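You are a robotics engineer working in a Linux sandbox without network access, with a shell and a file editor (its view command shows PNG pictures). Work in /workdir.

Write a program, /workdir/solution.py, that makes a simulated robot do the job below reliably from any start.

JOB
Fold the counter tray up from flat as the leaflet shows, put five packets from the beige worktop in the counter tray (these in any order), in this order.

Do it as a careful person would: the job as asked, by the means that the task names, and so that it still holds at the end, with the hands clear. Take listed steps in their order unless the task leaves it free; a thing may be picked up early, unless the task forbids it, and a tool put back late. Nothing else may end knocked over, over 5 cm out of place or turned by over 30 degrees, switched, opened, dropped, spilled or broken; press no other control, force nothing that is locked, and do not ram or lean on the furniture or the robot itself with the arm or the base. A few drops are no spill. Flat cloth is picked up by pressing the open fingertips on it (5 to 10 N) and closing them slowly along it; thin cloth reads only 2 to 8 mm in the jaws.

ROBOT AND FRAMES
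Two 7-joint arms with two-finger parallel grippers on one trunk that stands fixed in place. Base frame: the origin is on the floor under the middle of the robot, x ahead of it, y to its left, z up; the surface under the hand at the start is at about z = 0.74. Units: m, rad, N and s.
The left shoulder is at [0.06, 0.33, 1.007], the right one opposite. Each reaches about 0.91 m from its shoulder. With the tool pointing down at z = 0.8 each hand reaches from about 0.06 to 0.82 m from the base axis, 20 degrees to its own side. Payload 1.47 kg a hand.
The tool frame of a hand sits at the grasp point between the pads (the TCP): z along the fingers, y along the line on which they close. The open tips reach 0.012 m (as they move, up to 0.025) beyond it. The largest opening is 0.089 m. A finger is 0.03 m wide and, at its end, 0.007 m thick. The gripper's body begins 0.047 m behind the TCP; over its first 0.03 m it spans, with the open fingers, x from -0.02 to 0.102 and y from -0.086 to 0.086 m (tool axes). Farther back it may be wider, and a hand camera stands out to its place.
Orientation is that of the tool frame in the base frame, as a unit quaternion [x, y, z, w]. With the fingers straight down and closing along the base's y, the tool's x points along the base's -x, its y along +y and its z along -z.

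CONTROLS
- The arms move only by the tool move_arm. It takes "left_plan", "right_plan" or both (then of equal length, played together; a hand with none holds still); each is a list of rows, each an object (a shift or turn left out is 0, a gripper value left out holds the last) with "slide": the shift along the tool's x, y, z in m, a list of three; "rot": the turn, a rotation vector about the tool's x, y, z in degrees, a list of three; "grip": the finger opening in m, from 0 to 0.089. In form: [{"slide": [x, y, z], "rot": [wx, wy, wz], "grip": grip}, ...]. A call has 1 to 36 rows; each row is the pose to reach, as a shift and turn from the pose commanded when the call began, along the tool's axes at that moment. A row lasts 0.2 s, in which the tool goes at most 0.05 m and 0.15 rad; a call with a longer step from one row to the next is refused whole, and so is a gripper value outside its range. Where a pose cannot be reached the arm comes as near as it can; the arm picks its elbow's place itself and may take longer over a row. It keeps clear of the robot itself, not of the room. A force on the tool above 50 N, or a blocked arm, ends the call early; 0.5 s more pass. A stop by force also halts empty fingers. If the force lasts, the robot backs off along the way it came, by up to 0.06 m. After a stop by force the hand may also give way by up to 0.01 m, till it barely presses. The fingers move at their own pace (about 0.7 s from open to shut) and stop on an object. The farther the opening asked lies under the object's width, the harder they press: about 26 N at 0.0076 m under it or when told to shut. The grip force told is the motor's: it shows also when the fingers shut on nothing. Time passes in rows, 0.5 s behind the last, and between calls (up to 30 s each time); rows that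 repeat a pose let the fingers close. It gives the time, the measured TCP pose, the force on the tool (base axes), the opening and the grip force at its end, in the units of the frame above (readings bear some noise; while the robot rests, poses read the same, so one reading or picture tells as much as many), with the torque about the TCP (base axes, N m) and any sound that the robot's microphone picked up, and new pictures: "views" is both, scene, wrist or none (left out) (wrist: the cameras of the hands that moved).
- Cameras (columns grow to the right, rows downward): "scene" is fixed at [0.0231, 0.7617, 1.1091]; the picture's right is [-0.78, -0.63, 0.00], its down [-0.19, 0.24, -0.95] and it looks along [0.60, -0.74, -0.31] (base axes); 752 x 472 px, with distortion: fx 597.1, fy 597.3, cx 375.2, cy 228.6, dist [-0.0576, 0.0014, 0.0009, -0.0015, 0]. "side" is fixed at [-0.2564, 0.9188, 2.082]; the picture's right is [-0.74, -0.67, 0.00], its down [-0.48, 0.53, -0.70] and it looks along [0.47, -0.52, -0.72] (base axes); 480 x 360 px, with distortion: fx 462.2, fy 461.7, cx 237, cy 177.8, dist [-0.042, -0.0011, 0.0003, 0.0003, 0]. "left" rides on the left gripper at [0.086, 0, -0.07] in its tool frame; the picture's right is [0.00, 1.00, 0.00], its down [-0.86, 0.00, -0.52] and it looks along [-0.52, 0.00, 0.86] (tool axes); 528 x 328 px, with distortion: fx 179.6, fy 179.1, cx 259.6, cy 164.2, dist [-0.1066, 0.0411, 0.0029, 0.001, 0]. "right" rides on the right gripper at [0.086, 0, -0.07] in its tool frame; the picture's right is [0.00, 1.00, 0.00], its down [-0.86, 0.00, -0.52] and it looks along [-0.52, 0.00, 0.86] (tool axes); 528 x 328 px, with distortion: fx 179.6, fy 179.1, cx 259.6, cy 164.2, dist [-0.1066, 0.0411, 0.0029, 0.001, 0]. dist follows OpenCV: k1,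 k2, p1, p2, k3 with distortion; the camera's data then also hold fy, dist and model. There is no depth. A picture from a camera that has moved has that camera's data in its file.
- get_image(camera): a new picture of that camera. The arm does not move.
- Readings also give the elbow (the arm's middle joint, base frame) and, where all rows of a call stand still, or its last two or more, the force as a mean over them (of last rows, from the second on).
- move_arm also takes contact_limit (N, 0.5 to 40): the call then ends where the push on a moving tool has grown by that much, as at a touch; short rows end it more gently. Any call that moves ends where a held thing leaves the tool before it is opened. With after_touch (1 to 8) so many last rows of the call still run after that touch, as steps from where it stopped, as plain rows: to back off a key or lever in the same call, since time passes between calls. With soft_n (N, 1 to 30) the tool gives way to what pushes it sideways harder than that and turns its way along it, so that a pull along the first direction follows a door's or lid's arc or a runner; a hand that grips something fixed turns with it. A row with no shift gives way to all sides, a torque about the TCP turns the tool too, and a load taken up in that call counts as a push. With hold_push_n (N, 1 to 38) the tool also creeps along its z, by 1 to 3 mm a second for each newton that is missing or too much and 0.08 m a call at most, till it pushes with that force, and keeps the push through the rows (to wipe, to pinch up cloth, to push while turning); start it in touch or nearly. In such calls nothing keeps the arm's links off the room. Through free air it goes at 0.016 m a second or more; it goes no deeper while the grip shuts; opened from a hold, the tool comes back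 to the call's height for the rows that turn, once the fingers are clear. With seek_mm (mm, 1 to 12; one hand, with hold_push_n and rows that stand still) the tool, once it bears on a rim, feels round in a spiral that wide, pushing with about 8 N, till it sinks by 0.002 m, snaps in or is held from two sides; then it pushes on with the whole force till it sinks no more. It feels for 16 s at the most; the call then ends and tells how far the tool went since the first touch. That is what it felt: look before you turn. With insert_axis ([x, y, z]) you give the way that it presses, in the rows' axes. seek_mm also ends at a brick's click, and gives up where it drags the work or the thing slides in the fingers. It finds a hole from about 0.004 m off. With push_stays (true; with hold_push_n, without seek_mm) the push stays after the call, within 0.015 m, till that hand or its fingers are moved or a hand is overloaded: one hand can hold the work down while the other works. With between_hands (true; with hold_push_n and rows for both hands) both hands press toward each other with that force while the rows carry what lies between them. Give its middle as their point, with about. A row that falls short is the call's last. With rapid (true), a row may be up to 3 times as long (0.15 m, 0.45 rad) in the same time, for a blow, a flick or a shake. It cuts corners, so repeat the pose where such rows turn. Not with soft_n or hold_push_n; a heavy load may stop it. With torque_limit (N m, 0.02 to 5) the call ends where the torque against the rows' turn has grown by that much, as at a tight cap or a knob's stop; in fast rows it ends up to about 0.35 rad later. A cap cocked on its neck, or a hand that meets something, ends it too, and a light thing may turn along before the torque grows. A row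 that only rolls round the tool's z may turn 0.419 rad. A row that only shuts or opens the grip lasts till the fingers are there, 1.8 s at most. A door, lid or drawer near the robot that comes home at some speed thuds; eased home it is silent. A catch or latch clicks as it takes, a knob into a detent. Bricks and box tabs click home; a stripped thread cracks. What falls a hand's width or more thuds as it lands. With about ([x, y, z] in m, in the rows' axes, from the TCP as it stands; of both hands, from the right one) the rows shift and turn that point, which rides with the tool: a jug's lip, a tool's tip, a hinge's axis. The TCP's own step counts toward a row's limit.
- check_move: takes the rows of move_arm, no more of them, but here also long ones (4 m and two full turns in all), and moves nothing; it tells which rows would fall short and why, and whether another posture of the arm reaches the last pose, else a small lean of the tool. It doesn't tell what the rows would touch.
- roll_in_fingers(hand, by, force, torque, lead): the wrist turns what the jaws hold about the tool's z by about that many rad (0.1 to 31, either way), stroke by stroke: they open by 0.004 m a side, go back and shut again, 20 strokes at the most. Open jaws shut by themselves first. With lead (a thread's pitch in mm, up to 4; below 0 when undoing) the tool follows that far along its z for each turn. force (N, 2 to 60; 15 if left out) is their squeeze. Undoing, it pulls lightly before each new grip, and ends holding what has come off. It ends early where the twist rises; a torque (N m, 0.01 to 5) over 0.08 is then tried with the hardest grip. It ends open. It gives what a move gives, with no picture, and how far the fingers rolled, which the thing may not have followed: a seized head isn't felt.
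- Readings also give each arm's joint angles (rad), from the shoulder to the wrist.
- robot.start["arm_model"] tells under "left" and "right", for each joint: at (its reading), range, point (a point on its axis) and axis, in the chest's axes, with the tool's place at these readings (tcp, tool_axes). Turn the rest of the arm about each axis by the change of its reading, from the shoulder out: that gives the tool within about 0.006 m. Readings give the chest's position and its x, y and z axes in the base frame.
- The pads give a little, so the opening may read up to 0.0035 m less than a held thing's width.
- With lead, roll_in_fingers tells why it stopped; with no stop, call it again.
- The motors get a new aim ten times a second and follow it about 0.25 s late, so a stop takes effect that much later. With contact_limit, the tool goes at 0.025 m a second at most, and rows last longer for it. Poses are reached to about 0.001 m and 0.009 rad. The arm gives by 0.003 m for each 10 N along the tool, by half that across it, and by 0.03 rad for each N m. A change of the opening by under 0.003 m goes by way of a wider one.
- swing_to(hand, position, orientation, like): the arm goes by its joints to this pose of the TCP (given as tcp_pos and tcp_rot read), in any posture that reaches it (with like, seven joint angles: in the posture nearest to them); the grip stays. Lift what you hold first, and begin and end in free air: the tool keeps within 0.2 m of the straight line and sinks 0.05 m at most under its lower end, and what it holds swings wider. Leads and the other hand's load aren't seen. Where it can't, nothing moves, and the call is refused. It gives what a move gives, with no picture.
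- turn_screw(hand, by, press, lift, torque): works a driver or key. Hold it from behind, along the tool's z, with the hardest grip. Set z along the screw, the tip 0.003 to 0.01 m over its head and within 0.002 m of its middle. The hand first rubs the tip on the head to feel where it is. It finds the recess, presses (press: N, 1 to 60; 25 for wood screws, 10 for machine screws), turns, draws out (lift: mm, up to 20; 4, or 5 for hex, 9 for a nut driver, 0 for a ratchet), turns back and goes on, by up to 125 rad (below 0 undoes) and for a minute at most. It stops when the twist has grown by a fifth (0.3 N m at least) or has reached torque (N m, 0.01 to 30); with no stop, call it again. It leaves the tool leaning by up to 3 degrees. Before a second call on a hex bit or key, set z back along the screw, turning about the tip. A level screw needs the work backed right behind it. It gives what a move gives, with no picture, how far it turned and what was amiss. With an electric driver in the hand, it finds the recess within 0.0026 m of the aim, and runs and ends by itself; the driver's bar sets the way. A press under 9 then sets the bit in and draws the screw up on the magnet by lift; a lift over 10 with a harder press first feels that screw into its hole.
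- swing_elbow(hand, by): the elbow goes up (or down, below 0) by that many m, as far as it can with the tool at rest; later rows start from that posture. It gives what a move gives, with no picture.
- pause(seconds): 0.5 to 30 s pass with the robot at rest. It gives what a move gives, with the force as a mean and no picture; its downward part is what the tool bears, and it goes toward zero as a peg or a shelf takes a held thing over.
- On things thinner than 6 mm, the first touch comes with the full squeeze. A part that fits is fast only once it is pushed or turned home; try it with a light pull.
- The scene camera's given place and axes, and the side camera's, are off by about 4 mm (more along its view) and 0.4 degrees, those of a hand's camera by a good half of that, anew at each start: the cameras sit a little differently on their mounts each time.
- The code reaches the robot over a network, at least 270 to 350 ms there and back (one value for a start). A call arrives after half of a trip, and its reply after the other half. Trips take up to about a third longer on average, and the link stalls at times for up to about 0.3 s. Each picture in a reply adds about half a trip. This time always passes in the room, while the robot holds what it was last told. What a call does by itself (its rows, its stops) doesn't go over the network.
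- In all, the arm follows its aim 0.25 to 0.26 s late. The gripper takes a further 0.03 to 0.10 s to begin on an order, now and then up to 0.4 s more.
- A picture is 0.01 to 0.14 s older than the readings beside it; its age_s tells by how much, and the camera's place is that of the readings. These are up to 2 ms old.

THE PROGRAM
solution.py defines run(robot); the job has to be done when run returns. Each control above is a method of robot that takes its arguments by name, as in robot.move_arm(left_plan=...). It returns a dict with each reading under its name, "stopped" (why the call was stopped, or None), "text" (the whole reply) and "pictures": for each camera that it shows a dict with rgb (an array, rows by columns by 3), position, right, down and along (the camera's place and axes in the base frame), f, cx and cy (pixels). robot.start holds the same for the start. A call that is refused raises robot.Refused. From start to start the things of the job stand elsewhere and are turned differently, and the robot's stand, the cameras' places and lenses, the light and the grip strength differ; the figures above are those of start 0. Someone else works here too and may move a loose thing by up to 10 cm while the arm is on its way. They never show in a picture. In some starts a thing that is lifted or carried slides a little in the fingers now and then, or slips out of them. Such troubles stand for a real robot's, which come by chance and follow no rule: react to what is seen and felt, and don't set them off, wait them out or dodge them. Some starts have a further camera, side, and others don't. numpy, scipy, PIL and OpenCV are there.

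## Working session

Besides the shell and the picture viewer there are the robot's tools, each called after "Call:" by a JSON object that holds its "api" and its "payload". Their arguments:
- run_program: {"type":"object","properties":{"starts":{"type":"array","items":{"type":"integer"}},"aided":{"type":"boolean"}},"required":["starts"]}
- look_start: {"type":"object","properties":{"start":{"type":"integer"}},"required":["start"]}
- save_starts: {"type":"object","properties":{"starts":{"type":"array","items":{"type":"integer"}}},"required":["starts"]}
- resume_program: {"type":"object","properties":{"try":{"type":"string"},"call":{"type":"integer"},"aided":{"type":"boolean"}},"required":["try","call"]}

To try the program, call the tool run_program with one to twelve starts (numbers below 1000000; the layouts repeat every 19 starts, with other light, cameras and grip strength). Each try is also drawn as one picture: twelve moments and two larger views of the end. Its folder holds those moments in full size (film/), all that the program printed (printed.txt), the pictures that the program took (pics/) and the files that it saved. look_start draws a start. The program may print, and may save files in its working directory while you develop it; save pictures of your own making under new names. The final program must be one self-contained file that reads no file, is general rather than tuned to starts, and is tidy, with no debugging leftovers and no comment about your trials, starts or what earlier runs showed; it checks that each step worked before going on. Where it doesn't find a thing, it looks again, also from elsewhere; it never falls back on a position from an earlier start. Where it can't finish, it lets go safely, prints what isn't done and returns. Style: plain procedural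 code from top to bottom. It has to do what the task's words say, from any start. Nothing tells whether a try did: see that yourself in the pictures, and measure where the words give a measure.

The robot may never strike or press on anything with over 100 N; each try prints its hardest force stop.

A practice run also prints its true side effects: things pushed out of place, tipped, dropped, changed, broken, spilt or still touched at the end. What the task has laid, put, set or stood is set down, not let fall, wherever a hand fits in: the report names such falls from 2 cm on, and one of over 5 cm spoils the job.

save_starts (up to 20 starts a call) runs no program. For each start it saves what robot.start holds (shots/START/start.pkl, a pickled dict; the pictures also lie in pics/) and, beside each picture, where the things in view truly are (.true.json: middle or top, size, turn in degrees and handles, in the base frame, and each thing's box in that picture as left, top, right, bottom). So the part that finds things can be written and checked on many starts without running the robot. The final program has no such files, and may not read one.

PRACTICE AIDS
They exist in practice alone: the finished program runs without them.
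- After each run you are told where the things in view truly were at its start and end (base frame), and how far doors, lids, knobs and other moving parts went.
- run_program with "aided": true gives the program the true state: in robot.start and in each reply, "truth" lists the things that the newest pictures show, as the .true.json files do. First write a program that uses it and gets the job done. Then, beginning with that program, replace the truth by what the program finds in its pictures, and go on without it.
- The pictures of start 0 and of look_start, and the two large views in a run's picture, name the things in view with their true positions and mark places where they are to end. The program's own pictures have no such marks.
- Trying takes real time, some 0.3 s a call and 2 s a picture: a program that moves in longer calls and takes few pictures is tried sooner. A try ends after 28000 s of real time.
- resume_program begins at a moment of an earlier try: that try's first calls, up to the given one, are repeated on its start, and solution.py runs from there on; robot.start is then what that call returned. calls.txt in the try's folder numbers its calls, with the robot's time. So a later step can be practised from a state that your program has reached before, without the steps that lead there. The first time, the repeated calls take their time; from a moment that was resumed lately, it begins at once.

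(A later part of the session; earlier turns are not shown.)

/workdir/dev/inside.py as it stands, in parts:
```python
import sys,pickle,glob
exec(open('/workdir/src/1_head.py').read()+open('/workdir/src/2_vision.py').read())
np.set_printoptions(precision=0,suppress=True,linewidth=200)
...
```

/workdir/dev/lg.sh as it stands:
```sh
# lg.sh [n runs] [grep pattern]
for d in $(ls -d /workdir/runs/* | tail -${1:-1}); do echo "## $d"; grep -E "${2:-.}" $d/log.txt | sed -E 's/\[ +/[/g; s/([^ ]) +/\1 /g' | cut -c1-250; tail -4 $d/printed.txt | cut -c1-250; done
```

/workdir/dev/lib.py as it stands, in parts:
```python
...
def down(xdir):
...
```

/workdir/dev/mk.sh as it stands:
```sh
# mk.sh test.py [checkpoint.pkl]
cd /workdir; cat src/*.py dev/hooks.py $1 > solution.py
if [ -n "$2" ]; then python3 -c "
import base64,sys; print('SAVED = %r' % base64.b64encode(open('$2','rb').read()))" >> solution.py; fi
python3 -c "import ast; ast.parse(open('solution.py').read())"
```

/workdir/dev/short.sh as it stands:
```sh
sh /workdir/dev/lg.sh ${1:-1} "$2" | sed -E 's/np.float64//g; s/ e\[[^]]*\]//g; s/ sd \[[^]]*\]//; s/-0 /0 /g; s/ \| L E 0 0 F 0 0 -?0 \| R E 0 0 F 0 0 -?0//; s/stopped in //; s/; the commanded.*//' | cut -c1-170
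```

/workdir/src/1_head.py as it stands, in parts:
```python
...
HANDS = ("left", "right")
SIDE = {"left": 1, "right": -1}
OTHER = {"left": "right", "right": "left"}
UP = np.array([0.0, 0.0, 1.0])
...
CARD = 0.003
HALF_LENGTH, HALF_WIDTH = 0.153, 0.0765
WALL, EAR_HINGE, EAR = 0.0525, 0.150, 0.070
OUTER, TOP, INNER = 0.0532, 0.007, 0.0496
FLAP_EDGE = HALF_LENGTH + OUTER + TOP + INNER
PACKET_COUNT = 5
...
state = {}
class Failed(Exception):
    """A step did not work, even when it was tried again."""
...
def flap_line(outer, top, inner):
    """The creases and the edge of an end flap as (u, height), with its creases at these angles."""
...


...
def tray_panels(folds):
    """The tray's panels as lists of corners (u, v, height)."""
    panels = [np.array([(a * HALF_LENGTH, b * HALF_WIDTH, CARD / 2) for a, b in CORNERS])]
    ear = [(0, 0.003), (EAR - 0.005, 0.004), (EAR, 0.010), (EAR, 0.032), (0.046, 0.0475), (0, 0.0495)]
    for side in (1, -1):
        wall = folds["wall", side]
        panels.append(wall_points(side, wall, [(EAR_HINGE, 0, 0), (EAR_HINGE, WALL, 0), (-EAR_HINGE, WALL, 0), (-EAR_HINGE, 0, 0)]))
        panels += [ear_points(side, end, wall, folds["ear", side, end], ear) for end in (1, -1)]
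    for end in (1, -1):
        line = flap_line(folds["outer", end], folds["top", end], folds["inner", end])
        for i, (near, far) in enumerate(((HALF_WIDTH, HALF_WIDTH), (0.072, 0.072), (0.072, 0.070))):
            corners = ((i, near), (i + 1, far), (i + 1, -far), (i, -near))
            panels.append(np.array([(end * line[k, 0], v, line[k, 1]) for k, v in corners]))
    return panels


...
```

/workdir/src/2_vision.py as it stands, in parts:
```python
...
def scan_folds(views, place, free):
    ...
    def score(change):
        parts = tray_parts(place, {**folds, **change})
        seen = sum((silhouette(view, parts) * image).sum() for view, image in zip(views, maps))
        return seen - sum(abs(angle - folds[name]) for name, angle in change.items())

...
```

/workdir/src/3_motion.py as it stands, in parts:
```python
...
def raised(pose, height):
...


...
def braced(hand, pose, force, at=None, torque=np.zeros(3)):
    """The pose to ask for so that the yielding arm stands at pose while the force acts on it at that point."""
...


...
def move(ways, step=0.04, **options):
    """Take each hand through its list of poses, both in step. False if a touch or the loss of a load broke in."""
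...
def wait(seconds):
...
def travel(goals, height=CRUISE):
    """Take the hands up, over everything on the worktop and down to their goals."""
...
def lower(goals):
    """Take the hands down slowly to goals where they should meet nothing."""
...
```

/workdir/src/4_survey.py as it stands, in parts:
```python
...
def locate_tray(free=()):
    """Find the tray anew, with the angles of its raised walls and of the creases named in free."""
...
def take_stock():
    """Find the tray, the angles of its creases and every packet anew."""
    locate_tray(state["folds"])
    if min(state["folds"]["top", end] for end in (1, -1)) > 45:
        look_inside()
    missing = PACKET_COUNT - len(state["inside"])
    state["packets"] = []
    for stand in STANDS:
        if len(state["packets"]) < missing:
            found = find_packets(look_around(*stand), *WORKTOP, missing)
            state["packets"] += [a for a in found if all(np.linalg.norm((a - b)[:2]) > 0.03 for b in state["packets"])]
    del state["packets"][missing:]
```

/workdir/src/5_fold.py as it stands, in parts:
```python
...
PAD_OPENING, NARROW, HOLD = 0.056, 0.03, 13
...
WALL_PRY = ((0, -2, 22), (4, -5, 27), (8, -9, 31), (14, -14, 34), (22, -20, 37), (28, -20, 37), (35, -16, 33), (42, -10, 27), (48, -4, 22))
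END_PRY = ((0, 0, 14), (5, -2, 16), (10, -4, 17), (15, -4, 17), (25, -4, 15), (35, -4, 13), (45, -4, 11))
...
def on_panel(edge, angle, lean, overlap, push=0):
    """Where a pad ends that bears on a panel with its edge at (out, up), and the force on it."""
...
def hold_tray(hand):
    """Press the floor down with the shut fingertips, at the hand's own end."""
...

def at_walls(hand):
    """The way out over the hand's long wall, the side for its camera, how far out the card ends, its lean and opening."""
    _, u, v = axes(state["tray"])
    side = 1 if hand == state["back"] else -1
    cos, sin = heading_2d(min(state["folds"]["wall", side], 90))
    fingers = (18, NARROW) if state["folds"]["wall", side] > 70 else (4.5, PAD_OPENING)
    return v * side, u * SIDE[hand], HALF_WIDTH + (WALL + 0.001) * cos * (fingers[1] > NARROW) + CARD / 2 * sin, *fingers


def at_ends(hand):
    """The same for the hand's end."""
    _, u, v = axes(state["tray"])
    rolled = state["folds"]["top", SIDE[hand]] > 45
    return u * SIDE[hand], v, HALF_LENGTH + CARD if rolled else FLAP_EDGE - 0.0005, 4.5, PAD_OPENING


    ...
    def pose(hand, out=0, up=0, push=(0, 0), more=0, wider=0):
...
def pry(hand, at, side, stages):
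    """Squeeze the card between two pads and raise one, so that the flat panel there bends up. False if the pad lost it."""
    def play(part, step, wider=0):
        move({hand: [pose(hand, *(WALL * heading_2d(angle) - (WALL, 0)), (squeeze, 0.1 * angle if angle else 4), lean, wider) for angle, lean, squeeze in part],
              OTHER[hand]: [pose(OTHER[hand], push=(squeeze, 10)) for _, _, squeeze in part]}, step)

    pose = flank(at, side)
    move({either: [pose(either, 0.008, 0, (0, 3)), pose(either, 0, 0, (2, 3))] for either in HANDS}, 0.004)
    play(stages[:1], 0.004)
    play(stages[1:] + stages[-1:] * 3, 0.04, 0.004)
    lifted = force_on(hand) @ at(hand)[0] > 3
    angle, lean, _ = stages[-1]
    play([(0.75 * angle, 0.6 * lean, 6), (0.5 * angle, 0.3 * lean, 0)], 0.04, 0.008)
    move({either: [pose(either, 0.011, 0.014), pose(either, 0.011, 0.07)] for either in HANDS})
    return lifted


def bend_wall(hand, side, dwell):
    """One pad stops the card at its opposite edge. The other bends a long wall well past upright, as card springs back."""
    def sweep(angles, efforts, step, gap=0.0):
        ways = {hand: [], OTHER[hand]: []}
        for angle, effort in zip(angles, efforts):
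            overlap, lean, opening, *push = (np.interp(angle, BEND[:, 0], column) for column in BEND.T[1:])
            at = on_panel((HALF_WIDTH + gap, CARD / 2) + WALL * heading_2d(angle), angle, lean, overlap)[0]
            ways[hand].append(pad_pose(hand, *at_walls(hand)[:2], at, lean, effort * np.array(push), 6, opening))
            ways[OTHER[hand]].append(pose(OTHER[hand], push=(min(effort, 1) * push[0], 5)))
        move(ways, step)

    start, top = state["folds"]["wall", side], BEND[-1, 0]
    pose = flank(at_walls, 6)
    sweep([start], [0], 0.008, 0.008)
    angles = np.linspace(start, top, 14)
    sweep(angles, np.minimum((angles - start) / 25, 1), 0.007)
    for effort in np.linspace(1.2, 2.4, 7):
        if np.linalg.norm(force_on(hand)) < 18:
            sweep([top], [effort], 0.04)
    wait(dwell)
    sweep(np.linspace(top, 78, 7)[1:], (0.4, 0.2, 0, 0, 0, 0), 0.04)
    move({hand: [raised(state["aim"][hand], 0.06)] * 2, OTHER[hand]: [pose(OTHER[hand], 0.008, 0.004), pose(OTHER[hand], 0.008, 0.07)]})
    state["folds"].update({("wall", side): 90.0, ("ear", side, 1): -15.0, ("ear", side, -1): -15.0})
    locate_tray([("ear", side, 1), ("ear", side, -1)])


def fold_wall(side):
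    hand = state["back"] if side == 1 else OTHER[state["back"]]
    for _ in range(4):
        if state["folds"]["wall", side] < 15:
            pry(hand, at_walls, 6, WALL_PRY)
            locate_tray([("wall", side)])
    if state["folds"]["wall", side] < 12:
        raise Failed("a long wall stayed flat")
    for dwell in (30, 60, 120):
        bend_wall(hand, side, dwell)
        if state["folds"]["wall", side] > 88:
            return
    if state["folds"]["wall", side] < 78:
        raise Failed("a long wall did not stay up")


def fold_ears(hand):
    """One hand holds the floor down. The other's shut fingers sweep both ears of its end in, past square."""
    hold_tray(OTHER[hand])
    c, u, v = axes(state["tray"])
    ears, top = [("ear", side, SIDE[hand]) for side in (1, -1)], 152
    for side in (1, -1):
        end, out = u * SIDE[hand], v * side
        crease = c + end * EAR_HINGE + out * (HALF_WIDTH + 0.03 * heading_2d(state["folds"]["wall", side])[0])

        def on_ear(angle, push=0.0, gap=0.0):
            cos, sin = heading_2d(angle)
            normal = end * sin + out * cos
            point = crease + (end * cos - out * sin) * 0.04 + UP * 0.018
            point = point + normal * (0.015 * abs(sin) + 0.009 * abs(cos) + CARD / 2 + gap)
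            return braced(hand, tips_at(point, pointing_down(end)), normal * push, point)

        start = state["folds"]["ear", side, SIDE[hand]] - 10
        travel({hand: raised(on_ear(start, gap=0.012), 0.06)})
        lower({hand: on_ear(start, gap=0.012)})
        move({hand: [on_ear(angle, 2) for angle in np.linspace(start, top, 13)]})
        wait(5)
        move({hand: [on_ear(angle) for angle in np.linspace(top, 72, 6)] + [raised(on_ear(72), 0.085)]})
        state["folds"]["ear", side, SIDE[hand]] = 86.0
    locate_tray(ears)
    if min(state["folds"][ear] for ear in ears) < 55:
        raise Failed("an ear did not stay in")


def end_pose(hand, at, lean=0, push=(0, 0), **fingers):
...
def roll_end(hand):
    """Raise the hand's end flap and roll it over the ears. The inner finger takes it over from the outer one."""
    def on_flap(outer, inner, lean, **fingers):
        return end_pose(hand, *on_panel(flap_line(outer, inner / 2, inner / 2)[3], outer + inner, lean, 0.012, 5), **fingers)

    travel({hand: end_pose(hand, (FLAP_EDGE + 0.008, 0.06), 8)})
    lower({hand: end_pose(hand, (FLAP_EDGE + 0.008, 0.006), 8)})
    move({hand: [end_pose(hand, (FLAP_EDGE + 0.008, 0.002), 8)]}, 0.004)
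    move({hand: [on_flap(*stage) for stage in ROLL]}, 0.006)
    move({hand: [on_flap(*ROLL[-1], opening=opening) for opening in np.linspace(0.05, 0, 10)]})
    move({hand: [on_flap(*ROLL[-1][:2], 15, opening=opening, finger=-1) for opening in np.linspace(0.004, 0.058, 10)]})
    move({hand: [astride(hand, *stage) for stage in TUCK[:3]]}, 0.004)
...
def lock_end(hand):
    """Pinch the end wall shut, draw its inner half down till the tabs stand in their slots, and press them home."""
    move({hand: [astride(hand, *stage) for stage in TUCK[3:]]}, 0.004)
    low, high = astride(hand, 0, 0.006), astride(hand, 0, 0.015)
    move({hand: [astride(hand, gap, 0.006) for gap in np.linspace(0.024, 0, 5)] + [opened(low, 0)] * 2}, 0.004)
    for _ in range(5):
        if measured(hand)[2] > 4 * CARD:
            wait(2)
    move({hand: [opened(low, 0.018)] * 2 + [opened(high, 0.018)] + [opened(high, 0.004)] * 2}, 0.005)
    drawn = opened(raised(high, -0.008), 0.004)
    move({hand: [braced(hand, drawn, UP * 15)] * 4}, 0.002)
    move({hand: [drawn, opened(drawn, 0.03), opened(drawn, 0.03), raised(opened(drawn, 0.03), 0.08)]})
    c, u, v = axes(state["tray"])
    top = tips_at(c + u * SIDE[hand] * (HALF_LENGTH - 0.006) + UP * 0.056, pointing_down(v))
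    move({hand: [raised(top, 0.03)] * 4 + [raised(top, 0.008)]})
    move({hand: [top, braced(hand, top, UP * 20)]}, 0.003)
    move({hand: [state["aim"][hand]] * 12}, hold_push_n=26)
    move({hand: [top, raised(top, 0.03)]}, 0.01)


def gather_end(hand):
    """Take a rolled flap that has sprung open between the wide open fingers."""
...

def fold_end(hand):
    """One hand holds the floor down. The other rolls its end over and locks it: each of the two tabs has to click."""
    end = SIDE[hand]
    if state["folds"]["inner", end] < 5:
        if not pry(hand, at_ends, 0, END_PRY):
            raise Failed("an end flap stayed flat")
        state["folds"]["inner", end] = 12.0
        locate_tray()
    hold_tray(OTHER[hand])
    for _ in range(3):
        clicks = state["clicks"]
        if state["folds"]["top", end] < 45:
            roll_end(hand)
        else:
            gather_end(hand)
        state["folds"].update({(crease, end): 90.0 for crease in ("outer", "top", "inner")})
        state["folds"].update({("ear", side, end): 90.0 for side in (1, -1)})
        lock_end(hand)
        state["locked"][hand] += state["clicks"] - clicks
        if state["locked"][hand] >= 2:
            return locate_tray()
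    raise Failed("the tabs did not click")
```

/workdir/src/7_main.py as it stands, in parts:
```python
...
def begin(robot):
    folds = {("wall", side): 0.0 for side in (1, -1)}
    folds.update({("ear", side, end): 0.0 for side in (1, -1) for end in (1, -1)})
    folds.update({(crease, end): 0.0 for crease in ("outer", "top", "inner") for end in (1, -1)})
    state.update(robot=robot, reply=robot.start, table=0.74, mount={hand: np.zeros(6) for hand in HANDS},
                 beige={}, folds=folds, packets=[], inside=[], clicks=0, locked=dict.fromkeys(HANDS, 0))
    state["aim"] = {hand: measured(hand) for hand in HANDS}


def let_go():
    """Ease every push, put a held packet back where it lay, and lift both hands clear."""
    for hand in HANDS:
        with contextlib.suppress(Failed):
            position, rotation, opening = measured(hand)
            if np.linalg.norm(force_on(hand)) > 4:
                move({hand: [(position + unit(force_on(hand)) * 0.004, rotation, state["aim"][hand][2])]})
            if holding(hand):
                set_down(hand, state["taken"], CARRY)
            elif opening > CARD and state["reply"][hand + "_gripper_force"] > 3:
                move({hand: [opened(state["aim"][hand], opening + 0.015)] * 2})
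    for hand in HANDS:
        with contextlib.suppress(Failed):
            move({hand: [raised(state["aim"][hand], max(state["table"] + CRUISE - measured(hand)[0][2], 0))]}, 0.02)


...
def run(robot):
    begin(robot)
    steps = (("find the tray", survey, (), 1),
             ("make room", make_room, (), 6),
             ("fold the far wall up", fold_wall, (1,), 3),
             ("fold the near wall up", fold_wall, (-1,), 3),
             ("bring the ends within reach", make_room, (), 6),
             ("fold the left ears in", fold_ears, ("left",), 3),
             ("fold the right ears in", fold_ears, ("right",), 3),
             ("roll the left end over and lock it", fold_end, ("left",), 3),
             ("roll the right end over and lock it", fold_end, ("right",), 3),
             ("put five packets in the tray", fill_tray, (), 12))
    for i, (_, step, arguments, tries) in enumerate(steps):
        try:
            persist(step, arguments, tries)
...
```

```bash
cd /workdir; rm -rf src_bak4; cp -r src src_bak4; python3 - <<'E'
s=open('src/5_fold.py').read()
def rep(a,b):
    global s
    assert s.count(a)==1,(s.count(a),a)
    s=s.replace(a,b)
rep('''    rolled = state["folds"]["top", SIDE[hand]] > 45
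    return u * SIDE[hand], v, HALF_LENGTH + CARD if rolled else FLAP_EDGE - 0.0005, 4.5, PAD_OPENING
''','''    edge = flap_line(*flap_angles(hand))[:, 0].max()
    return u * SIDE[hand], v, edge + (CARD if is_rolled(hand) else -0.0005), 4.5, PAD_OPENING
''')
rep('''def at_walls(hand):
''','''def flap_angles(hand):
    return [state["folds"][crease, SIDE[hand]] for crease in FLAP]


def is_rolled(hand):
    return sum(flap_angles(hand)[1:]) > 85


def at_walls(hand):
''')
rep('''    move({either: [pose(either, 0.011, 0.014), pose(either, 0.011, 0.07)] for either in HANDS})
''','''    move({either: [pose(either, 0.005, 0.014, wider=0.012), pose(either, 0.009, 0.07, wider=0.024)] for either in HANDS})
''')
rep('''def bend_wall(hand, side, dwell):''','''def bend_wall(hand, side):''')
rep('''    wait(dwell)
''','''    wait(30)
''')
rep('''    move({hand: [raised(state["aim"][hand], 0.06)] * 2, OTHER[hand]: [pose(OTHER[hand], 0.008, 0.004), pose(OTHER[hand], 0.008, 0.07)]})
''','''    move({hand: [raised(state["aim"][hand], 0.06)] * 2,
          OTHER[hand]: [pose(OTHER[hand], 0.005, 0.014, wider=0.012), pose(OTHER[hand], 0.009, 0.07, wider=0.024)]})
''')
a=s.index('def fold_wall(side):'); b=s.index('def fold_ears')
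s=s[:a]+'''def fold_walls():
    """Pry each long wall off the worktop and bend it up. The far one is bent again if it has given way."""
    for side in (1, -1, 1):
        hand = state["back"] if side == 1 else OTHER[state["back"]]
        for _ in range(4):
            if state["folds"]["wall", side] < 25:
                pry(hand, at_walls, 6, WALL_PRY)
                locate_tray([("wall", side)])
        for _ in range(2):
            if 20 < state["folds"]["wall", side] < 83:
                bend_wall(hand, side)
        if state["folds"]["wall", side] < 78:
            raise Failed("a long wall did not stay up")


'''+s[b:]
rep('''    if min(state["folds"][ear] for ear in ears) < 55:''','''    if min(state["folds"][ear] for ear in ears) < 45:''')
rep('''    def on_flap(outer, inner, lean, **fingers):
        return end_pose(hand, *on_panel(flap_line(outer, inner / 2, inner / 2)[3], outer + inner, lean, 0.012, 5), **fingers)

    travel({hand: end_pose(hand, (FLAP_EDGE + 0.008, 0.06), 8)})
    lower({hand: end_pose(hand, (FLAP_EDGE + 0.008, 0.006), 8)})
    move({hand: [end_pose(hand, (FLAP_EDGE + 0.008, 0.002), 8)]}, 0.004)
''','''    def on_flap(outer, inner, lean, **fingers):
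        outer, inner = max(outer, flap_angles(hand)[0]), max(inner, sum(flap_angles(hand)[1:]))
        return end_pose(hand, *on_panel(flap_line(outer, inner / 2, inner / 2)[3], outer + inner, lean, 0.012, 5), **fingers)

    outside, height = at_ends(hand)[2] + 0.009, max(flap_line(*flap_angles(hand))[3, 1] - 0.012, 0.002)
    travel({hand: end_pose(hand, (outside, height + 0.06), 8)})
    lower({hand: end_pose(hand, (outside, height + 0.004), 8)})
    move({hand: [end_pose(hand, (outside, height), 8)]}, 0.004)
''')
rep('''    move({hand: [top, braced(hand, top, UP * 20)]}, 0.003)
    move({hand: [state["aim"][hand]] * 12}, hold_push_n=26)
''','''    with contextlib.suppress(Failed):
        move({hand: [top, braced(hand, top, UP * 20)]}, 0.003)
        move({hand: [state["aim"][hand]] * 12}, hold_push_n=26)
''')
a=s.index('def fold_end(hand):')
s=s[:a]+'''def fold_end(hand):
    """One hand holds the floor down. The other rolls its end over and locks it: each of the two tabs has to click."""
    end, clicks = SIDE[hand], state["clicks"]
    if sum(flap_angles(hand)) < 8:
        if not pry(hand, at_ends, 0, END_PRY):
            raise Failed("an end flap stayed flat")
        state["folds"]["inner", end] = 12.0
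        locate_tray()
    if state["locked"][hand] < 2:
        hold_tray(OTHER[hand])
        if is_rolled(hand):
            gather_end(hand)
        else:
            roll_end(hand)
        state["folds"].update({(crease, end): 90.0 for crease in FLAP} | {("ear", side, end): 90.0 for side in (1, -1)})
        try:
            lock_end(hand)
        finally:
            state["locked"][hand] += state["clicks"] - clicks
    locate_tray([(crease, end) for crease in FLAP])
    if state["locked"][hand] < 2:
        raise Failed("the tabs did not click")
'''
open('src/5_fold.py','w').write(s)

s=open('src/1_head.py').read()
rep('''OUTER, TOP, INNER = 0.0532, 0.007, 0.0496
''','''FLAP = "outer", "top", "inner"
OUTER, TOP, INNER = 0.0532, 0.007, 0.0496
''')
rep('''flap_line(folds["outer", end], folds["top", end], folds["inner", end])''','''flap_line(*[folds[crease, end] for crease in FLAP])''')
open('src/1_head.py','w').write(s)

s=open('src/2_vision.py').read()
rep("return seen - sum(abs(","return seen - 3 * sum(abs(")
open('src/2_vision.py','w').write(s)

s=open('src/4_survey.py').read()
rep('''    if min(state["folds"]["top", end] for end in (1, -1)) > 45:
''','''    if min(state["locked"].values()) >= 2:
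''')
open('src/4_survey.py','w').write(s)

s=open('src/7_main.py').read()
rep('''for crease in ("outer", "top", "inner") for end''','''for crease in FLAP for end''')
rep('''             ("fold the far wall up", fold_wall, (1,), 3),
             ("fold the near wall up", fold_wall, (-1,), 3),
''','''             ("fold the long walls up", fold_walls, (), 6),
''')
s=s.replace(",), 3),",",), 6),")
open('src/7_main.py','w').write(s)
E
python3 --version; echo "D['dump'] = False" > dev/full.py; sh dev/mk.sh dev/full.py
```

```text
Python 3.13.15
```

Call:
{"api": "run_program", "payload": {"starts": [1,4,5,6], "aided": true}}

```text
start 1: the program ran to its end; ended at 102 s after 58 calls; force stops 0; side effects: none; picture: runs/087_start1/film.png
truly, at the start (base frame, m): counter tray middle [0.637, 0.084, 0.741], turned -128.0 degrees; packet middle [0.708, 0.396, 0.76], turned -71.0 degrees; counter tray inside top [0.641, 0.081, 0.743], turned -128.0 degrees; packet middle [0.62, -0.347, 0.76], turned -93.0 degrees; packet middle [0.595, 0.409, 0.76], turned -118.0 degrees; packet middle [0.503, -0.229, 0.76], turned -59.0 degrees; packet middle [0.509, 0.39, 0.76], turned -82.0 degrees; counter tray right inner wall middle [0.489, -0.104, 0.741], turned to 0.0 degrees (shut 90.0, open 0.0); counter tray right wall top middle [0.508, -0.081, 0.741], turned to 0.0 degrees (shut 90.0, open 0.0); counter tray right outer wall middle [0.526, -0.058, 0.741], turned to 0.0 degrees (shut 90.0, open 0.0); counter tray right front ear middle [0.443, 0.002, 0.741], turned to 0.0 degrees (shut 90.0, open 0.0); counter tray right back ear middle [0.603, -0.124, 0.741], turned to 0.0 degrees (shut 90.0, open 0.0); counter tray front wall middle [0.556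, 0.148, 0.741], turned to 0.0 degrees (shut 90.0, open 0.0); counter tray back wall middle [0.718, 0.02, 0.741], turned to 0.0 degrees (shut 90.0, open 0.0)
truly, at the end (base frame, m): counter tray middle [0.637, 0.084, 0.741], turned -128.0 degrees; packet middle [0.55, -0.438, 0.76], turned -60.0 degrees; counter tray inside top [0.641, 0.081, 0.743], turned -128.0 degrees; packet middle [0.698, -0.373, 0.76], turned -93.0 degrees; packet middle [0.595, 0.409, 0.76], turned -118.0 degrees; packet middle [0.509, 0.39, 0.76], turned -82.0 degrees; packet middle [0.708, 0.396, 0.76], turned -71.0 degrees; counter tray left outer wall middle [0.749, 0.225, 0.741], turned to 0.0 degrees (shut 90.0, open 0.0); counter tray right front ear middle [0.443, 0.002, 0.741], turned to 0.0 degrees (shut 90.0, open 0.0); counter tray right outer wall middle [0.526, -0.058, 0.741], turned to 0.0 degrees (shut 90.0, open 0.0); counter tray left wall top middle [0.767, 0.249, 0.741], turned to 0.0 degrees (shut 90.0, open 0.0); counter tray right wall top middle [0.508, -0.081, 0.741], turned to 0.0 degrees (shut 90.0, open 0.0); counter tray left back ear middle [0.831, 0.166, 0.741], turned to 0.0 degrees (shut 90.0, open 0.0); counter tray left inner wall middle [0.785, 0.272, 0.741], turned to 0.0 degrees (shut 90.0, open 0.0); counter tray right inner wall middle [0.489, -0.104, 0.741], turned to 0.0 degrees (shut 90.0, open 0.0); counter tray left front ear middle [0.671, 0.292, 0.741], turned to 0.0 degrees (shut 90.0, open 0.0)
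truly, parts that move: counter tray right inner wall turns from 90 (shut) to 0 (open) degrees: 0 at the start, 0 to 0 on the way, 0 at the end; counter tray right wall top turns from 90 (shut) to 0 (open) degrees: 0 at the start, 0 to 0 on the way, 0 at the end; counter tray right outer wall turns from 90 (shut) to 0 (open) degrees: 0 at the start, 0 to 0 on the way, 0 at the end; counter tray right front ear turns from 90 (shut) to 0 (open) degrees: 0 at the start, 0 to 0 on the way, 0 at the end; counter tray right back ear turns from 90 (shut) to 0 (open) degrees: 0 at the start, 0 to 0 on the way, 0 at the end; counter tray front wall turns from 90 (shut) to 0 (open) degrees: 0 at the start, 0 to 0 on the way, 0 at the end; counter tray back wall turns from 90 (shut) to 0 (open) degrees: 0 at the start, 0 to 0 on the way, 0 at the end; counter tray left front ear turns from 90 (shut) to 0 (open) degrees: 0 at the start, 0 to 0 on the way, 0 at the end
Stopped: a pose was out of reach. Not done: make room; fold the long walls up; bring the ends within reach; fold the left ears in; fold the right ears in; roll the left end over and lock it; roll the right end over and lock it; put five packets in the tray.

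start 4: the program ran to its end; ended at 899 s after 407 calls; force stops 1, the hardest at 50 N; side effects: none; picture: runs/087_start4/film.png
truly, at the start (base frame, m): counter tray middle [0.581, -0.022, 0.741], turned 68.0 degrees; packet middle [0.441, 0.365, 0.76], turned -97.0 degrees; counter tray inside top [0.577, -0.02, 0.743], turned 68.0 degrees; packet middle [0.719, -0.268, 0.76], turned -93.0 degrees; packet middle [0.7, 0.298, 0.76], turned -86.0 degrees; packet middle [0.51, -0.358, 0.76], turned -98.0 degrees; packet middle [0.509, 0.263, 0.76], turned -64.0 degrees; counter tray left back ear middle [0.417, -0.154, 0.741], turned to 0.0 degrees (shut 90.0, open 0.0); counter tray right back ear middle [0.555, 0.187, 0.741], turned to 0.0 degrees (shut 90.0, open 0.0); counter tray left outer wall middle [0.513, -0.189, 0.741], turned to 0.0 degrees (shut 90.0, open 0.0); counter tray left wall top middle [0.502, -0.216, 0.741], turned to 0.0 degrees (shut 90.0, open 0.0); counter tray left inner wall middle [0.491, -0.244, 0.741], turned to 0.0 degrees (shut 90.0, open 0.0); counter tray back wall middle [0.485, 0.017, 0.741], turned to 0.0 degrees (shut 90.0, open 0.0); counter tray left front ear middle [0.606, -0.231, 0.741], turned to 0.0 degrees (shut 90.0, open 0.0); counter tray right wall top middle [0.659, 0.173, 0.741], turned to 0.0 degrees (shut 90.0, open 0.0); counter tray right inner wall middle [0.67, 0.2, 0.741], turned to 0.0 degrees (shut 90.0, open 0.0)
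truly, at the end (base frame, m): counter tray middle [0.513, -0.015, 0.741], turned 69.0 degrees; packet middle [0.536, -0.028, 0.763], turned 166.0 degrees; counter tray inside top [0.509, -0.013, 0.743], turned 69.0 degrees; packet middle [0.504, 0.037, 0.763], turned 159.0 degrees; packet middle [0.47, -0.052, 0.763], turned -19.0 degrees; packet middle [0.504, -0.115, 0.763], turned -21.0 degrees; packet middle [0.574, 0.061, 0.763], turned 159.0 degrees; counter tray left wall top middle [0.459, -0.155, 0.794], turned to 92.1 degrees (shut 90.0, open 0.0); counter tray right wall top middle [0.568, 0.125, 0.794], turned to 94.3 degrees (shut 90.0, open 0.0); counter tray left outer wall middle [0.458, -0.158, 0.768], turned to 89.5 degrees (shut 90.0, open 0.0); counter tray right outer wall middle [0.569, 0.128, 0.768], turned to 89.5 degrees (shut 90.0, open 0.0); counter tray left inner wall middle [0.46, -0.151, 0.768], turned to 87.1 degrees (shut 90.0, open 0.0); counter tray left back ear middle [0.418, -0.139, 0.769], turned to 89.6 degrees (shut 90.0, open 0.0); counter tray left front ear middle [0.5, -0.17, 0.769], turned to 89.6 degrees (shut 90.0, open 0.0); counter tray right inner wall middle [0.566, 0.122, 0.768], turned to 84.9 degrees (shut 90.0, open 0.0); counter tray right front ear middle [0.608, 0.109, 0.769], turned to 89.6 degrees (shut 90.0, open 0.0)
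truly, parts that move: counter tray left back ear turns from 90 (shut) to 0 (open) degrees: 0 at the start, -21.6 to 150.3 on the way, 89.6 at the end; counter tray right back ear turns from 90 (shut) to 0 (open) degrees: 0 at the start, -21.6 to 147.7 on the way, 89.6 at the end; counter tray left outer wall turns from 90 (shut) to 0 (open) degrees: 0 at the start, 0 to 90.5 on the way, 89.5 at the end; counter tray left wall top turns from 90 (shut) to 0 (open) degrees: 0 at the start, 0 to 98.3 on the way, 92.1 at the end; counter tray left inner wall turns from 90 (shut) to 0 (open) degrees: 0 at the start, 0 to 110.6 on the way, 87.1 at the end; counter tray back wall turns from 90 (shut) to 0 (open) degrees: 0 at the start, 0 to 145.5 on the way, 86.4 at the end; counter tray left front ear turns from 90 (shut) to 0 (open) degrees: 0 at the start, -26.8 to 156.7 on the way, 89.6 at the end; counter tray right wall top turns from 90 (shut) to 0 (open) degrees: 0 at the start, 0 to 98.2 on the way, 94.3 at the end
The tray is folded and locked, and five packets lie in it.

start 5: the program ran to its end; ended at 720 s after 347 calls; force stops 1, the hardest at 50 N; side effects: none; picture: runs/087_start5/film.png
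truly, at the start (base frame, m): counter tray middle [0.54, -0.093, 0.741], turned 94.0 degrees; packet middle [0.535, 0.248, 0.76], turned -84.0 degrees; counter tray inside top [0.536, -0.094, 0.743], turned 94.0 degrees; packet middle [0.393, -0.398, 0.76], turned -114.0 degrees; packet middle [0.364, 0.252, 0.76], turned -87.0 degrees; packet middle [0.497, -0.447, 0.76], turned -79.0 degrees; packet middle [0.688, 0.205, 0.76], turned -97.0 degrees; counter tray left back ear middle [0.453, -0.285, 0.741], turned to 0.0 degrees (shut 90.0, open 0.0); counter tray back wall middle [0.437, -0.102, 0.741], turned to 0.0 degrees (shut 90.0, open 0.0); counter tray left outer wall middle [0.554, -0.273, 0.741], turned to 0.0 degrees (shut 90.0, open 0.0); counter tray left wall top middle [0.556, -0.303, 0.741], turned to 0.0 degrees (shut 90.0, open 0.0); counter tray left inner wall middle [0.559, -0.332, 0.741], turned to 0.0 degrees (shut 90.0, open 0.0); counter tray right back ear middle [0.424, 0.082, 0.741], turned to 0.0 degrees (shut 90.0, open 0.0); counter tray left front ear middle [0.656, -0.269, 0.741], turned to 0.0 degrees (shut 90.0, open 0.0); counter tray right inner wall middle [0.521, 0.145, 0.741], turned to 0.0 degrees (shut 90.0, open 0.0); counter tray right wall top middle [0.524, 0.116, 0.741], turned to 0.0 degrees (shut 90.0, open 0.0)
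truly, at the end (base frame, m): counter tray middle [0.568, -0.161, 0.741], turned 28.0 degrees; packet middle [0.484, -0.501, 0.76], turned -108.0 degrees; counter tray inside top [0.566, -0.157, 0.743], turned 28.0 degrees; packet middle [0.533, 0.291, 0.76], turned -87.0 degrees; packet middle [0.396, -0.444, 0.76], turned -115.0 degrees; packet middle [0.717, 0.233, 0.76], turned -97.0 degrees; packet middle [0.364, 0.252, 0.76], turned -87.0 degrees; counter tray left inner wall middle [0.427, -0.236, 0.797], turned to 57.6 degrees (shut 90.0, open 0.0); counter tray left wall top middle [0.404, -0.248, 0.786], turned to 53.7 degrees (shut 90.0, open 0.0); counter tray left back ear middle [0.414, -0.193, 0.769], turned to 87.2 degrees (shut 90.0, open 0.0); counter tray left outer wall middle [0.418, -0.241, 0.762], turned to 51.3 degrees (shut 90.0, open 0.0); counter tray right back ear middle [0.68, -0.051, 0.769], turned to 89.6 degrees (shut 90.0, open 0.0); counter tray left front ear middle [0.455, -0.271, 0.769], turned to 87.4 degrees (shut 90.0, open 0.0); counter tray right wall top middle [0.7, -0.09, 0.794], turned to 94.1 degrees (shut 90.0, open 0.0); counter tray right outer wall middle [0.703, -0.088, 0.768], turned to 89.5 degrees (shut 90.0, open 0.0); counter tray right inner wall middle [0.697, -0.092, 0.768], turned to 85.1 degrees (shut 90.0, open 0.0)
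truly, parts that move: counter tray left back ear turns from 90 (shut) to 0 (open) degrees: 0 at the start, -24.3 to 149.9 on the way, 87.2 at the end; counter tray back wall turns from 90 (shut) to 0 (open) degrees: 0 at the start, 0 to 146.4 on the way, 86.4 at the end; counter tray left outer wall turns from 90 (shut) to 0 (open) degrees: 0 at the start, 0 to 90.5 on the way, 51.3 at the end; counter tray left wall top turns from 90 (shut) to 0 (open) degrees: 0 at the start, 0 to 98.4 on the way, 53.7 at the end; counter tray left inner wall turns from 90 (shut) to 0 (open) degrees: 0 at the start, 0 to 110.2 on the way, 57.6 at the end; counter tray right back ear turns from 90 (shut) to 0 (open) degrees: 0 at the start, -24.3 to 146.8 on the way, 89.6 at the end; counter tray left front ear turns from 90 (shut) to 0 (open) degrees: 0 at the start, -27.8 to 156.8 on the way, 87.4 at the end; counter tray right inner wall turns from 90 (shut) to 0 (open) degrees: 0 at the start, 0 to 109.1 on the way, 85.1 at the end
Stopped: a pose was out of reach. Not done: roll the right end over and lock it; put five packets in the tray.

start 6: the program ran to its end; ended at 817 s after 396 calls; force stops 1, the hardest at 50 N; side effects: none; picture: runs/087_start6/film.png
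truly, at the start (base frame, m): counter tray middle [0.536, 0.137, 0.741], turned -79.0 degrees; packet middle [0.454, -0.242, 0.76], turned -64.0 degrees; counter tray inside top [0.54, 0.138, 0.743], turned -79.0 degrees; packet middle [0.539, 0.466, 0.76], turned -92.0 degrees; packet middle [0.449, 0.506, 0.76], turned -79.0 degrees; packet middle [0.614, -0.205, 0.76], turned -91.0 degrees; packet middle [0.71, 0.428, 0.76], turned -111.0 degrees; counter tray right front ear middle [0.47, -0.063, 0.741], turned to 0.0 degrees (shut 90.0, open 0.0); counter tray right wall top middle [0.575, -0.069, 0.741], turned to 0.0 degrees (shut 90.0, open 0.0); counter tray right outer wall middle [0.57, -0.04, 0.741], turned to 0.0 degrees (shut 90.0, open 0.0); counter tray right inner wall middle [0.581, -0.098, 0.741], turned to 0.0 degrees (shut 90.0, open 0.0); counter tray left inner wall middle [0.49, 0.372, 0.741], turned to 0.0 degrees (shut 90.0, open 0.0); counter tray front wall middle [0.434, 0.118, 0.741], turned to 0.0 degrees (shut 90.0, open 0.0); counter tray left wall top middle [0.496, 0.343, 0.741], turned to 0.0 degrees (shut 90.0, open 0.0); counter tray right back ear middle [0.67, -0.025, 0.741], turned to 0.0 degrees (shut 90.0, open 0.0); counter tray left outer wall middle [0.502, 0.314, 0.741], turned to 0.0 degrees (shut 90.0, open 0.0)
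truly, at the end (base frame, m): counter tray middle [0.486, 0.131, 0.741], turned -77.0 degrees; packet middle [0.538, 0.046, 0.763], turned 14.0 degrees; counter tray inside top [0.49, 0.131, 0.743], turned -77.0 degrees; packet middle [0.514, 0.134, 0.763], turned -164.0 degrees; packet middle [0.45, 0.169, 0.763], turned -167.0 degrees; packet middle [0.471, 0.076, 0.763], turned 13.0 degrees; packet middle [0.49, 0.23, 0.763], turned -167.0 degrees; counter tray right wall top middle [0.519, -0.016, 0.794], turned to 94.0 degrees (shut 90.0, open 0.0); counter tray left wall top middle [0.452, 0.277, 0.794], turned to 90.8 degrees (shut 90.0, open 0.0); counter tray right outer wall middle [0.52, -0.019, 0.768], turned to 89.5 degrees (shut 90.0, open 0.0); counter tray left outer wall middle [0.452, 0.28, 0.768], turned to 89.4 degrees (shut 90.0, open 0.0); counter tray right inner wall middle [0.519, -0.012, 0.768], turned to 85.2 degrees (shut 90.0, open 0.0); counter tray right front ear middle [0.477, -0.026, 0.769], turned to 89.6 degrees (shut 90.0, open 0.0); counter tray left inner wall middle [0.453, 0.273, 0.768], turned to 88.4 degrees (shut 90.0, open 0.0); counter tray right back ear middle [0.562, -0.006, 0.768], turned to 89.6 degrees (shut 90.0, open 0.0); counter tray left back ear middle [0.495, 0.287, 0.768], turned to 89.6 degrees (shut 90.0, open 0.0)
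truly, parts that move: counter tray right front ear turns from 90 (shut) to 0 (open) degrees: 0 at the start, -17.2 to 150.5 on the way, 89.6 at the end; counter tray right wall top turns from 90 (shut) to 0 (open) degrees: 0 at the start, 0 to 97.8 on the way, 94 at the end; counter tray right outer wall turns from 90 (shut) to 0 (open) degrees: 0 at the start, -0.2 to 90.6 on the way, 89.5 at the end; counter tray right inner wall turns from 90 (shut) to 0 (open) degrees: 0 at the start, 0 to 108.8 on the way, 85.2 at the end; counter tray left inner wall turns from 90 (shut) to 0 (open) degrees: 0 at the start, 0 to 110.9 on the way, 88.4 at the end; counter tray front wall turns from 90 (shut) to 0 (open) degrees: 0 at the start, 0 to 143.8 on the way, 86.1 at the end; counter tray left wall top turns from 90 (shut) to 0 (open) degrees: 0 at the start, 0 to 98.2 on the way, 90.8 at the end; counter tray right back ear turns from 90 (shut) to 0 (open) degrees: 0 at the start, -27.8 to 156.1 on the way, 89.6 at the end
The tray is folded and locked, and five packets lie in it.
```

```bash
cd /workdir; sh dev/short.sh 4 'STOP.*limit|FAIL|==|heard|REACH|NOFIT|inside|survey'
```

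```text
## /workdir/runs/087_start1
survey [635 83 -38] err [-1.6 -0.9 0.2] mounts [1.7 0. 1.1 -2.8 2.4 -2.3] [-0.8 -1.5 1.4 3.3 -1.3 2.3] packets [1 1 0] [1 2 2] [1 -3 0] [2 -1 0] [-7 -3 0]
== g W 0 0 | L E ? 0 F 0 0 ? | R E 0 0 F 0 0 0 call 13 t=25
      REACH left hand out of reach, approached as far as the arm can: row 10 (row 10: the arm is stretched; short by 0.035 m and 0.07 rad)
FAILED 35 a pose was out of reach [('make_room', 1131), ('g', 1334), ('locate_tray', 664), ('travel', 557)] W 0 0
      REACH left hand out of reach, approached as far as the arm can: row 2 (row 2: the arm is stretched; short by 0.011 m and 0.017 rad)
FAILED 39 a pose was out of reach [('g', 1334), ('take_stock', 690), ('g', 1334), ('locate_tray', 664)] W 0 0
      REACH left hand out of reach, approached as far as the arm can: row 2 (row 2: the arm is stretched; short by 0.011 m and 0.017 rad)
FAILED 43 a pose was out of reach [('g', 1334), ('take_stock', 690), ('g', 1334), ('locate_tray', 664)] W 0 0
      REACH left hand out of reach, approached as far as the arm can: row 2 (row 2: the arm is stretched; short by 0.011 m and 0.017 rad)
FAILED 47 a pose was out of reach [('g', 1334), ('take_stock', 690), ('g', 1334), ('locate_tray', 664)] W 0 0
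      REACH left hand out of reach, approached as far as the arm can: row 2 (row 2: the arm is stretched; short by 0.01 m and 0.017 rad)
FAILED 51 a pose was out of reach [('g', 1334), ('take_stock', 690), ('g', 1334), ('locate_tray', 664)] W 0 0
      REACH left hand out of reach, approached as far as the arm can: row 2 (row 2: the arm is stretched; short by 0.012 m and 0.017 rad)
FAILED 55 a pose was out of reach [('g', 1334), ('take_stock', 690), ('g', 1334), ('locate_tray', 664)] W 0 0
Stopped: a pose was out of reach. Not done: make room; fold the long walls up; bring the ends within reach; fold the left ears in; fold the right ears in; roll the left e
## /workdir/runs/087_start4
survey [580 -23 -22] err [-1.4 -0.9 0.2] mounts [0.7 -1.4 6.9 1.9 5.1 -2.7] [1.1 1. 2.6 2.4 0.7 2.7] packets [2 1 1] [1 0 -1] [-5 -1 0] [3 0 0] [2 -1 0]
== g W ? 0 | L E ? 0 F 0 0 0 | R E 0 0 F 0 0 0 call 12 t=18
== make_room W ? 0 call 56 t=102
== fold_walls W 88 87 | L E -12 -9 F 0 0 0 | R E -12 -9 F 0 0 0 call 146 t=328
== make_room W 88 87 | L E -12 -9 F 0 0 0 | R E -12 -9 F 0 0 0 call 170 t=363
== fold_ears('left',) W 83 83 | L E 88 86 F 0 0 0 | R E -12 -9 F 0 0 0 call 191 t=415
== fold_ears('right',) W 82 83 | L E 88 86 F 0 0 0 | R E 92 88 F 0 0 0 call 211 t=467
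      STOP 245 row 6 (right hand): the force on the tool passed its limit at 50 N (the readings are from after the stop); the commande
FAILED 245 row 6 (right hand): the force on the tool passed its limit at 50 N (the readings are from after the stop)
      heard click, click
== fold_end('left',) W 86 86 | L E 90 90 F 90 94 85 | R E 91 87 F 0 0 0 call 288 t=634
      heard click, click
== fold_end('right',) W 86 86 | L E 90 90 F 90 94 85 | R E 90 90 F 90 92 87 call 332 t=734
  inside 5 [-1 -3 2] [-2 -3 0] [0 -3 0] [-1 -2 3] [0 2 -1]
== fill_tray W 86 86 | L E 90 90 F 90 94 85 | R E 90 90 F 90 92 87 call 406 t=894
The tray is folded and locked, and five packets lie in it.
## /workdir/runs/087_start5
survey [540 -94 4] err [0.1 -0.8 0.5] mounts [0.1 1.7 -0.5 0. 0. -3.7] [1.8 2.4 1.5 4.1 -4.6 -0.4] packets [3 -1 0] [2 1 1] [-2 -3 1] [-2 -2 -2] [-1 -2 0]
== g W ? 0 call 12 t=17
FAILED 17 the fingers closed on no packet [('make_room', 1130), ('g', 1334), ('park', 1073), ('pick', 1032)] W ? 0
== make_room W ? 0 call 68 t=112
== fold_walls W 88 88 | L E -13 -11 F 0 0 0 | R E -13 -11 F 0 0 0 call 164 t=336
== make_room W 88 88 | L E -13 -11 F 0 0 0 | R E -13 -11 F 0 0 0 call 167 t=339
== fold_ears('left',) W 84 84 | L E 91 86 F 0 0 0 | R E -12 -11 F 0 0 0 call 187 t=388
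== fold_ears('right',) W 84 83 | L E 91 86 F 0 0 0 | R E 91 88 F 0 0 0 call 206 t=440
      heard click, click
== fold_end('left',) W 84 83 | L E 90 90 F 90 94 85 | R E 91 88 F 0 0 0 call 249 t=533
      STOP 285 row 4 (left hand): the force on the tool passed its limit at 50 N (the readings are from after the stop)
FAILED 285 row 4 (left hand): the force on the tool passed its limit at 50 N (the readings are from after the stop)
  NOFIT 291 share 0.27 W 86 86 | L E ? 90 F 90 94 85 | R E 87 87 F 51 54 58
      REACH left hand out of reach, approached as far as the arm can: row 7 (row 7: the arm is stretched; short by 0.025 m and 0.07 rad)
FAILED 328 a pose was out of reach [('make_room', 1130), ('g', 1334), ('park', 1076), ('travel', 557)] W 86 86 | L E 90 90 F 90 94 85 | R E 87 87 F 51 54 58
      REACH left hand out of reach, approached as far as the arm can: row 2 (row 2: the arm is stretched; short by 0.029 m and 0.052 rad)
FAILED 332 a pose was out of reach [('g', 1334), ('take_stock', 690), ('g', 1334), ('locate_tray', 664)] W 86 86 | L E 90 90 F 90 94 85 | R E 87 87 F 51 54 58
      REACH left hand out of reach, approached as far as the arm can: row 2 (row 2: the arm is stretched; short by 0.03 m and 0.052 rad)
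FAILED 336 a pose was out of reach [('g', 1334), ('take_stock', 690), ('g', 1334), ('locate_tray', 664)] W 86 86 | L E 90 90 F 90 94 85 | R E 87 87 F 51 54 58
      REACH left hand out of reach, approached as far as the arm can: row 2 (row 2: the arm is stretched; short by 0.029 m and 0.052 rad)
FAILED 340 a pose was out of reach [('g', 1334), ('take_stock', 690), ('g', 1334), ('locate_tray', 664)] W 86 86 | L E 90 90 F 90 94 85 | R E 87 87 F 51 54 58
      REACH left hand out of reach, approached as far as the arm can: row 2 (row 2: the arm is stretched; short by 0.028 m and 0.052 rad)
FAILED 344 a pose was out of reach [('g', 1334), ('take_stock', 690), ('g', 1334), ('locate_tray', 664)] W 86 86 | L E 90 90 F 90 94 85 | R E 87 87 F 51 54 58
Stopped: a pose was out of reach. Not done: roll the right end over and lock it; put five packets in the tray.
## /workdir/runs/087_start6
survey [536 137 11] err [-0.4 0.1 -0.2] mounts [1.5 -0.5 -2.2 -1.3 -5.2 -1.8] [-4.5 -0.1 1.3 0.9 -4.8 7.7] packets [-3 1 0] [2 2 0] [-6 1 2] [2 -2 -2] [1 -1 -1]
== g W ? 0 call 13 t=25
== make_room W ? 0 call 29 t=53
== fold_walls W 88 86 | L E -13 -6 F 0 0 0 | R E -13 -6 F 0 0 0 call 131 t=278
== make_room W 88 86 | L E -13 -6 F 0 0 0 | R E -13 -6 F 0 0 0 call 154 t=309
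== fold_ears('left',) W 83 84 | L E 90 85 F 0 0 0 | R E -13 -6 F 0 0 0 call 174 t=358
== fold_ears('right',) W 82 82 | L E 90 85 F 0 0 0 | R E 91 87 F 0 0 0 call 196 t=409
      STOP 231 row 4 (right hand): the force on the tool passed its limit at 50 N (the readings are from after the stop); the commande
FAILED 231 row 4 (right hand): the force on the tool passed its limit at 50 N (the readings are from after the stop)
  NOFIT 237 share 0.84 W 82 82 | L E 89 85 F 51 53 58 | R E 91 87 F 1 0 0
      heard click, click
== fold_end('left',) W 86 86 | L E 90 90 F 89 91 88 | R E 91 87 F 1 0 0 call 276 t=573
      heard click, click
== fold_end('right',) W 86 85 | L E 90 90 F 89 91 88 | R E 90 90 F 90 94 85 call 321 t=668
  inside 5 [0 -1 3] [-1 -2 20] [-8 -2 0] [-3 2 30] [-1 3 -1]
== fill_tray W 87 86 | L E 90 90 F 89 91 88 | R E 90 90 F 90 94 85 call 395 t=812
The tray is folded and locked, and five packets lie in it.
```

```bash
cd /workdir; for s in 4 5 6; do echo "## $s"; grep -B9 -A6 'STOP.*limit' runs/087_start$s/log.txt | sed -E 's/ e\[[^]]*\]//g; s/\[ +/[/g; s/([^ ]) +/\1 /g' | cut -c1-170; done
```

```text
## 4
   234 hold_tray:11 r f[3 2 12] g0.0/22 
  confirmed err [1.7 0.8 -0.4] share 1.00 sd [0.5 0.3 0.2]
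   237 lower:2 l f[0 0 -1] g55.5/0 | r e f[1 1 13] g0.0/22 
   238 roll_end:9 l f[1 0 1] g55.5/0 | r e f[2 2 12] g0.0/22 
   240 roll_end:10 l f[4 -1 2] g56.4/1 | r e f[1 1 14] g0.0/22 
   241 roll_end:11 l f[0 1 3] g0.0/22 | r e f[0 1 14] g0.0/22 
   242 roll_end:12 l f[0 0 2] g58.0/1 | r e f[0 1 13] g0.0/22 
   243 roll_end:13 l f[0 0 2] g48.6/1 | r e f[1 1 12] g0.0/22 
   244 lock_end:2 l f[-3 -1 0] g40.3/1 | r e f[1 1 13] g0.0/22 
      STOP 245 stopped in row 6 (right hand): the force on the tool passed its limit at 50 N (the readings are from after the stop); the commande
   245 lock_end:4 l f[2 0 1] g9.5/14 
FAILED 245 stopped in row 6 (right hand): the force on the tool passed its limit at 50 N (the readings are from after the stop); the commanded pose is now the measured on
   now W 82 83 | L E 90 90 F 90 71 109 | R E 91 87 F 0 -0 0
   247 let_go:10 l f[1 0 0] g24.4/0 
   248 let_go:13 l f[1 -1 -1] g24.4/0 
   249 let_go:13 r f[0 0 0] g0.0/20 
## 5
  confirmed err [0.5 -0.5 0.5] share 1.00 sd [0.5 0.3 0.2]
   276 lower:2 l e f[-1 2 14] g0.1/21 | r f[0 0 0] g55.6/0 
   277 roll_end:9 l e f[0 2 13] g0.1/22 | r f[-1 -1 0] g55.6/0 
   279 roll_end:10 l e f[-1 2 14] g0.1/22 | r f[-2 2 2] g56.1/1 
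   280 roll_end:11 l e f[1 2 13] g0.1/22 | r f[1 0 4] g0.0/23 
   281 roll_end:12 l e f[1 0 14] g0.1/22 | r f[0 0 2] g57.8/1 
   282 roll_end:13 l e f[1 0 13] g0.1/22 | r f[0 0 3] g48.0/0 
   283 lock_end:2 l e f[0 1 13] g0.1/23 | r f[2 -1 1] g40.2/2 
   284 lock_end:4 l e f[-1 1 14] g0.1/22 | r f[-1 -1 0] g9.2/23 
      STOP 285 stopped in row 4 (left hand): the force on the tool passed its limit at 50 N (the readings are from after the stop); the commanded
   285 lock_end:8 r f[0 1 1] g18.4/0 
FAILED 285 stopped in row 4 (left hand): the force on the tool passed its limit at 50 N (the readings are from after the stop); the commanded pose is now the measured one
   now W 86 86 | L E 90 90 F 90 94 85 | R E 90 90 F 89 74 95
   287 let_go:13 l f[0 0 1] g0.1/23 
   288 let_go:13 r f[-1 0 -1] g19.7/3 
  NOFIT 291 share 0.27 sd [8. 5.6 0.4] W 86 86 | L E ? 90 F 90 94 85 | R E 87 87 F 51 54 58
## 6
  confirmed err [0.4 1.1 -0.2] share 1.00 sd [0.5 0.3 0.2]
   222 lower:2 l f[0 1 0] g55.7/0 | r e f[2 2 14] g0.0/14 
   223 roll_end:9 l f[0 0 0] g55.7/0 | r e f[1 2 16] g0.0/13 
   225 roll_end:10 l f[3 1 3] g56.7/2 | r e f[0 2 15] g0.0/14 
   226 roll_end:11 l f[-1 0 4] g0.0/16 | r e f[1 2 15] g0.0/14 
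   227 roll_end:12 l f[0 0 2] g58.9/1 | r e f[1 3 15] g0.0/15 
   228 roll_end:13 l f[1 0 5] g48.1/0 | r e f[1 1 15] g0.0/14 
   229 lock_end:2 l f[-3 0 0] g41.2/1 | r e f[1 2 16] g0.0/14 
   230 lock_end:4 l f[1 -2 0] g9.2/20 | r e f[0 1 15] g0.0/14 
      STOP 231 stopped in row 4 (right hand): the force on the tool passed its limit at 50 N (the readings are from after the stop); the commande
   231 lock_end:8 l f[0 0 0] g18.3/0 
FAILED 231 stopped in row 4 (right hand): the force on the tool passed its limit at 50 N (the readings are from after the stop); the commanded pose is now the measured on
   now W 82 82 | L E 90 90 F 89 71 103 | R E 91 87 F 1 0 0
   233 let_go:13 l f[0 0 0] g18.3/0 
   234 let_go:13 r f[0 0 0] g0.0/16 
  NOFIT 237 share 0.84 sd [0.8 0.5 0.2] W 82 82 | L E 89 85 F 51 53 58 | R E 91 87 F 1 0 0
```

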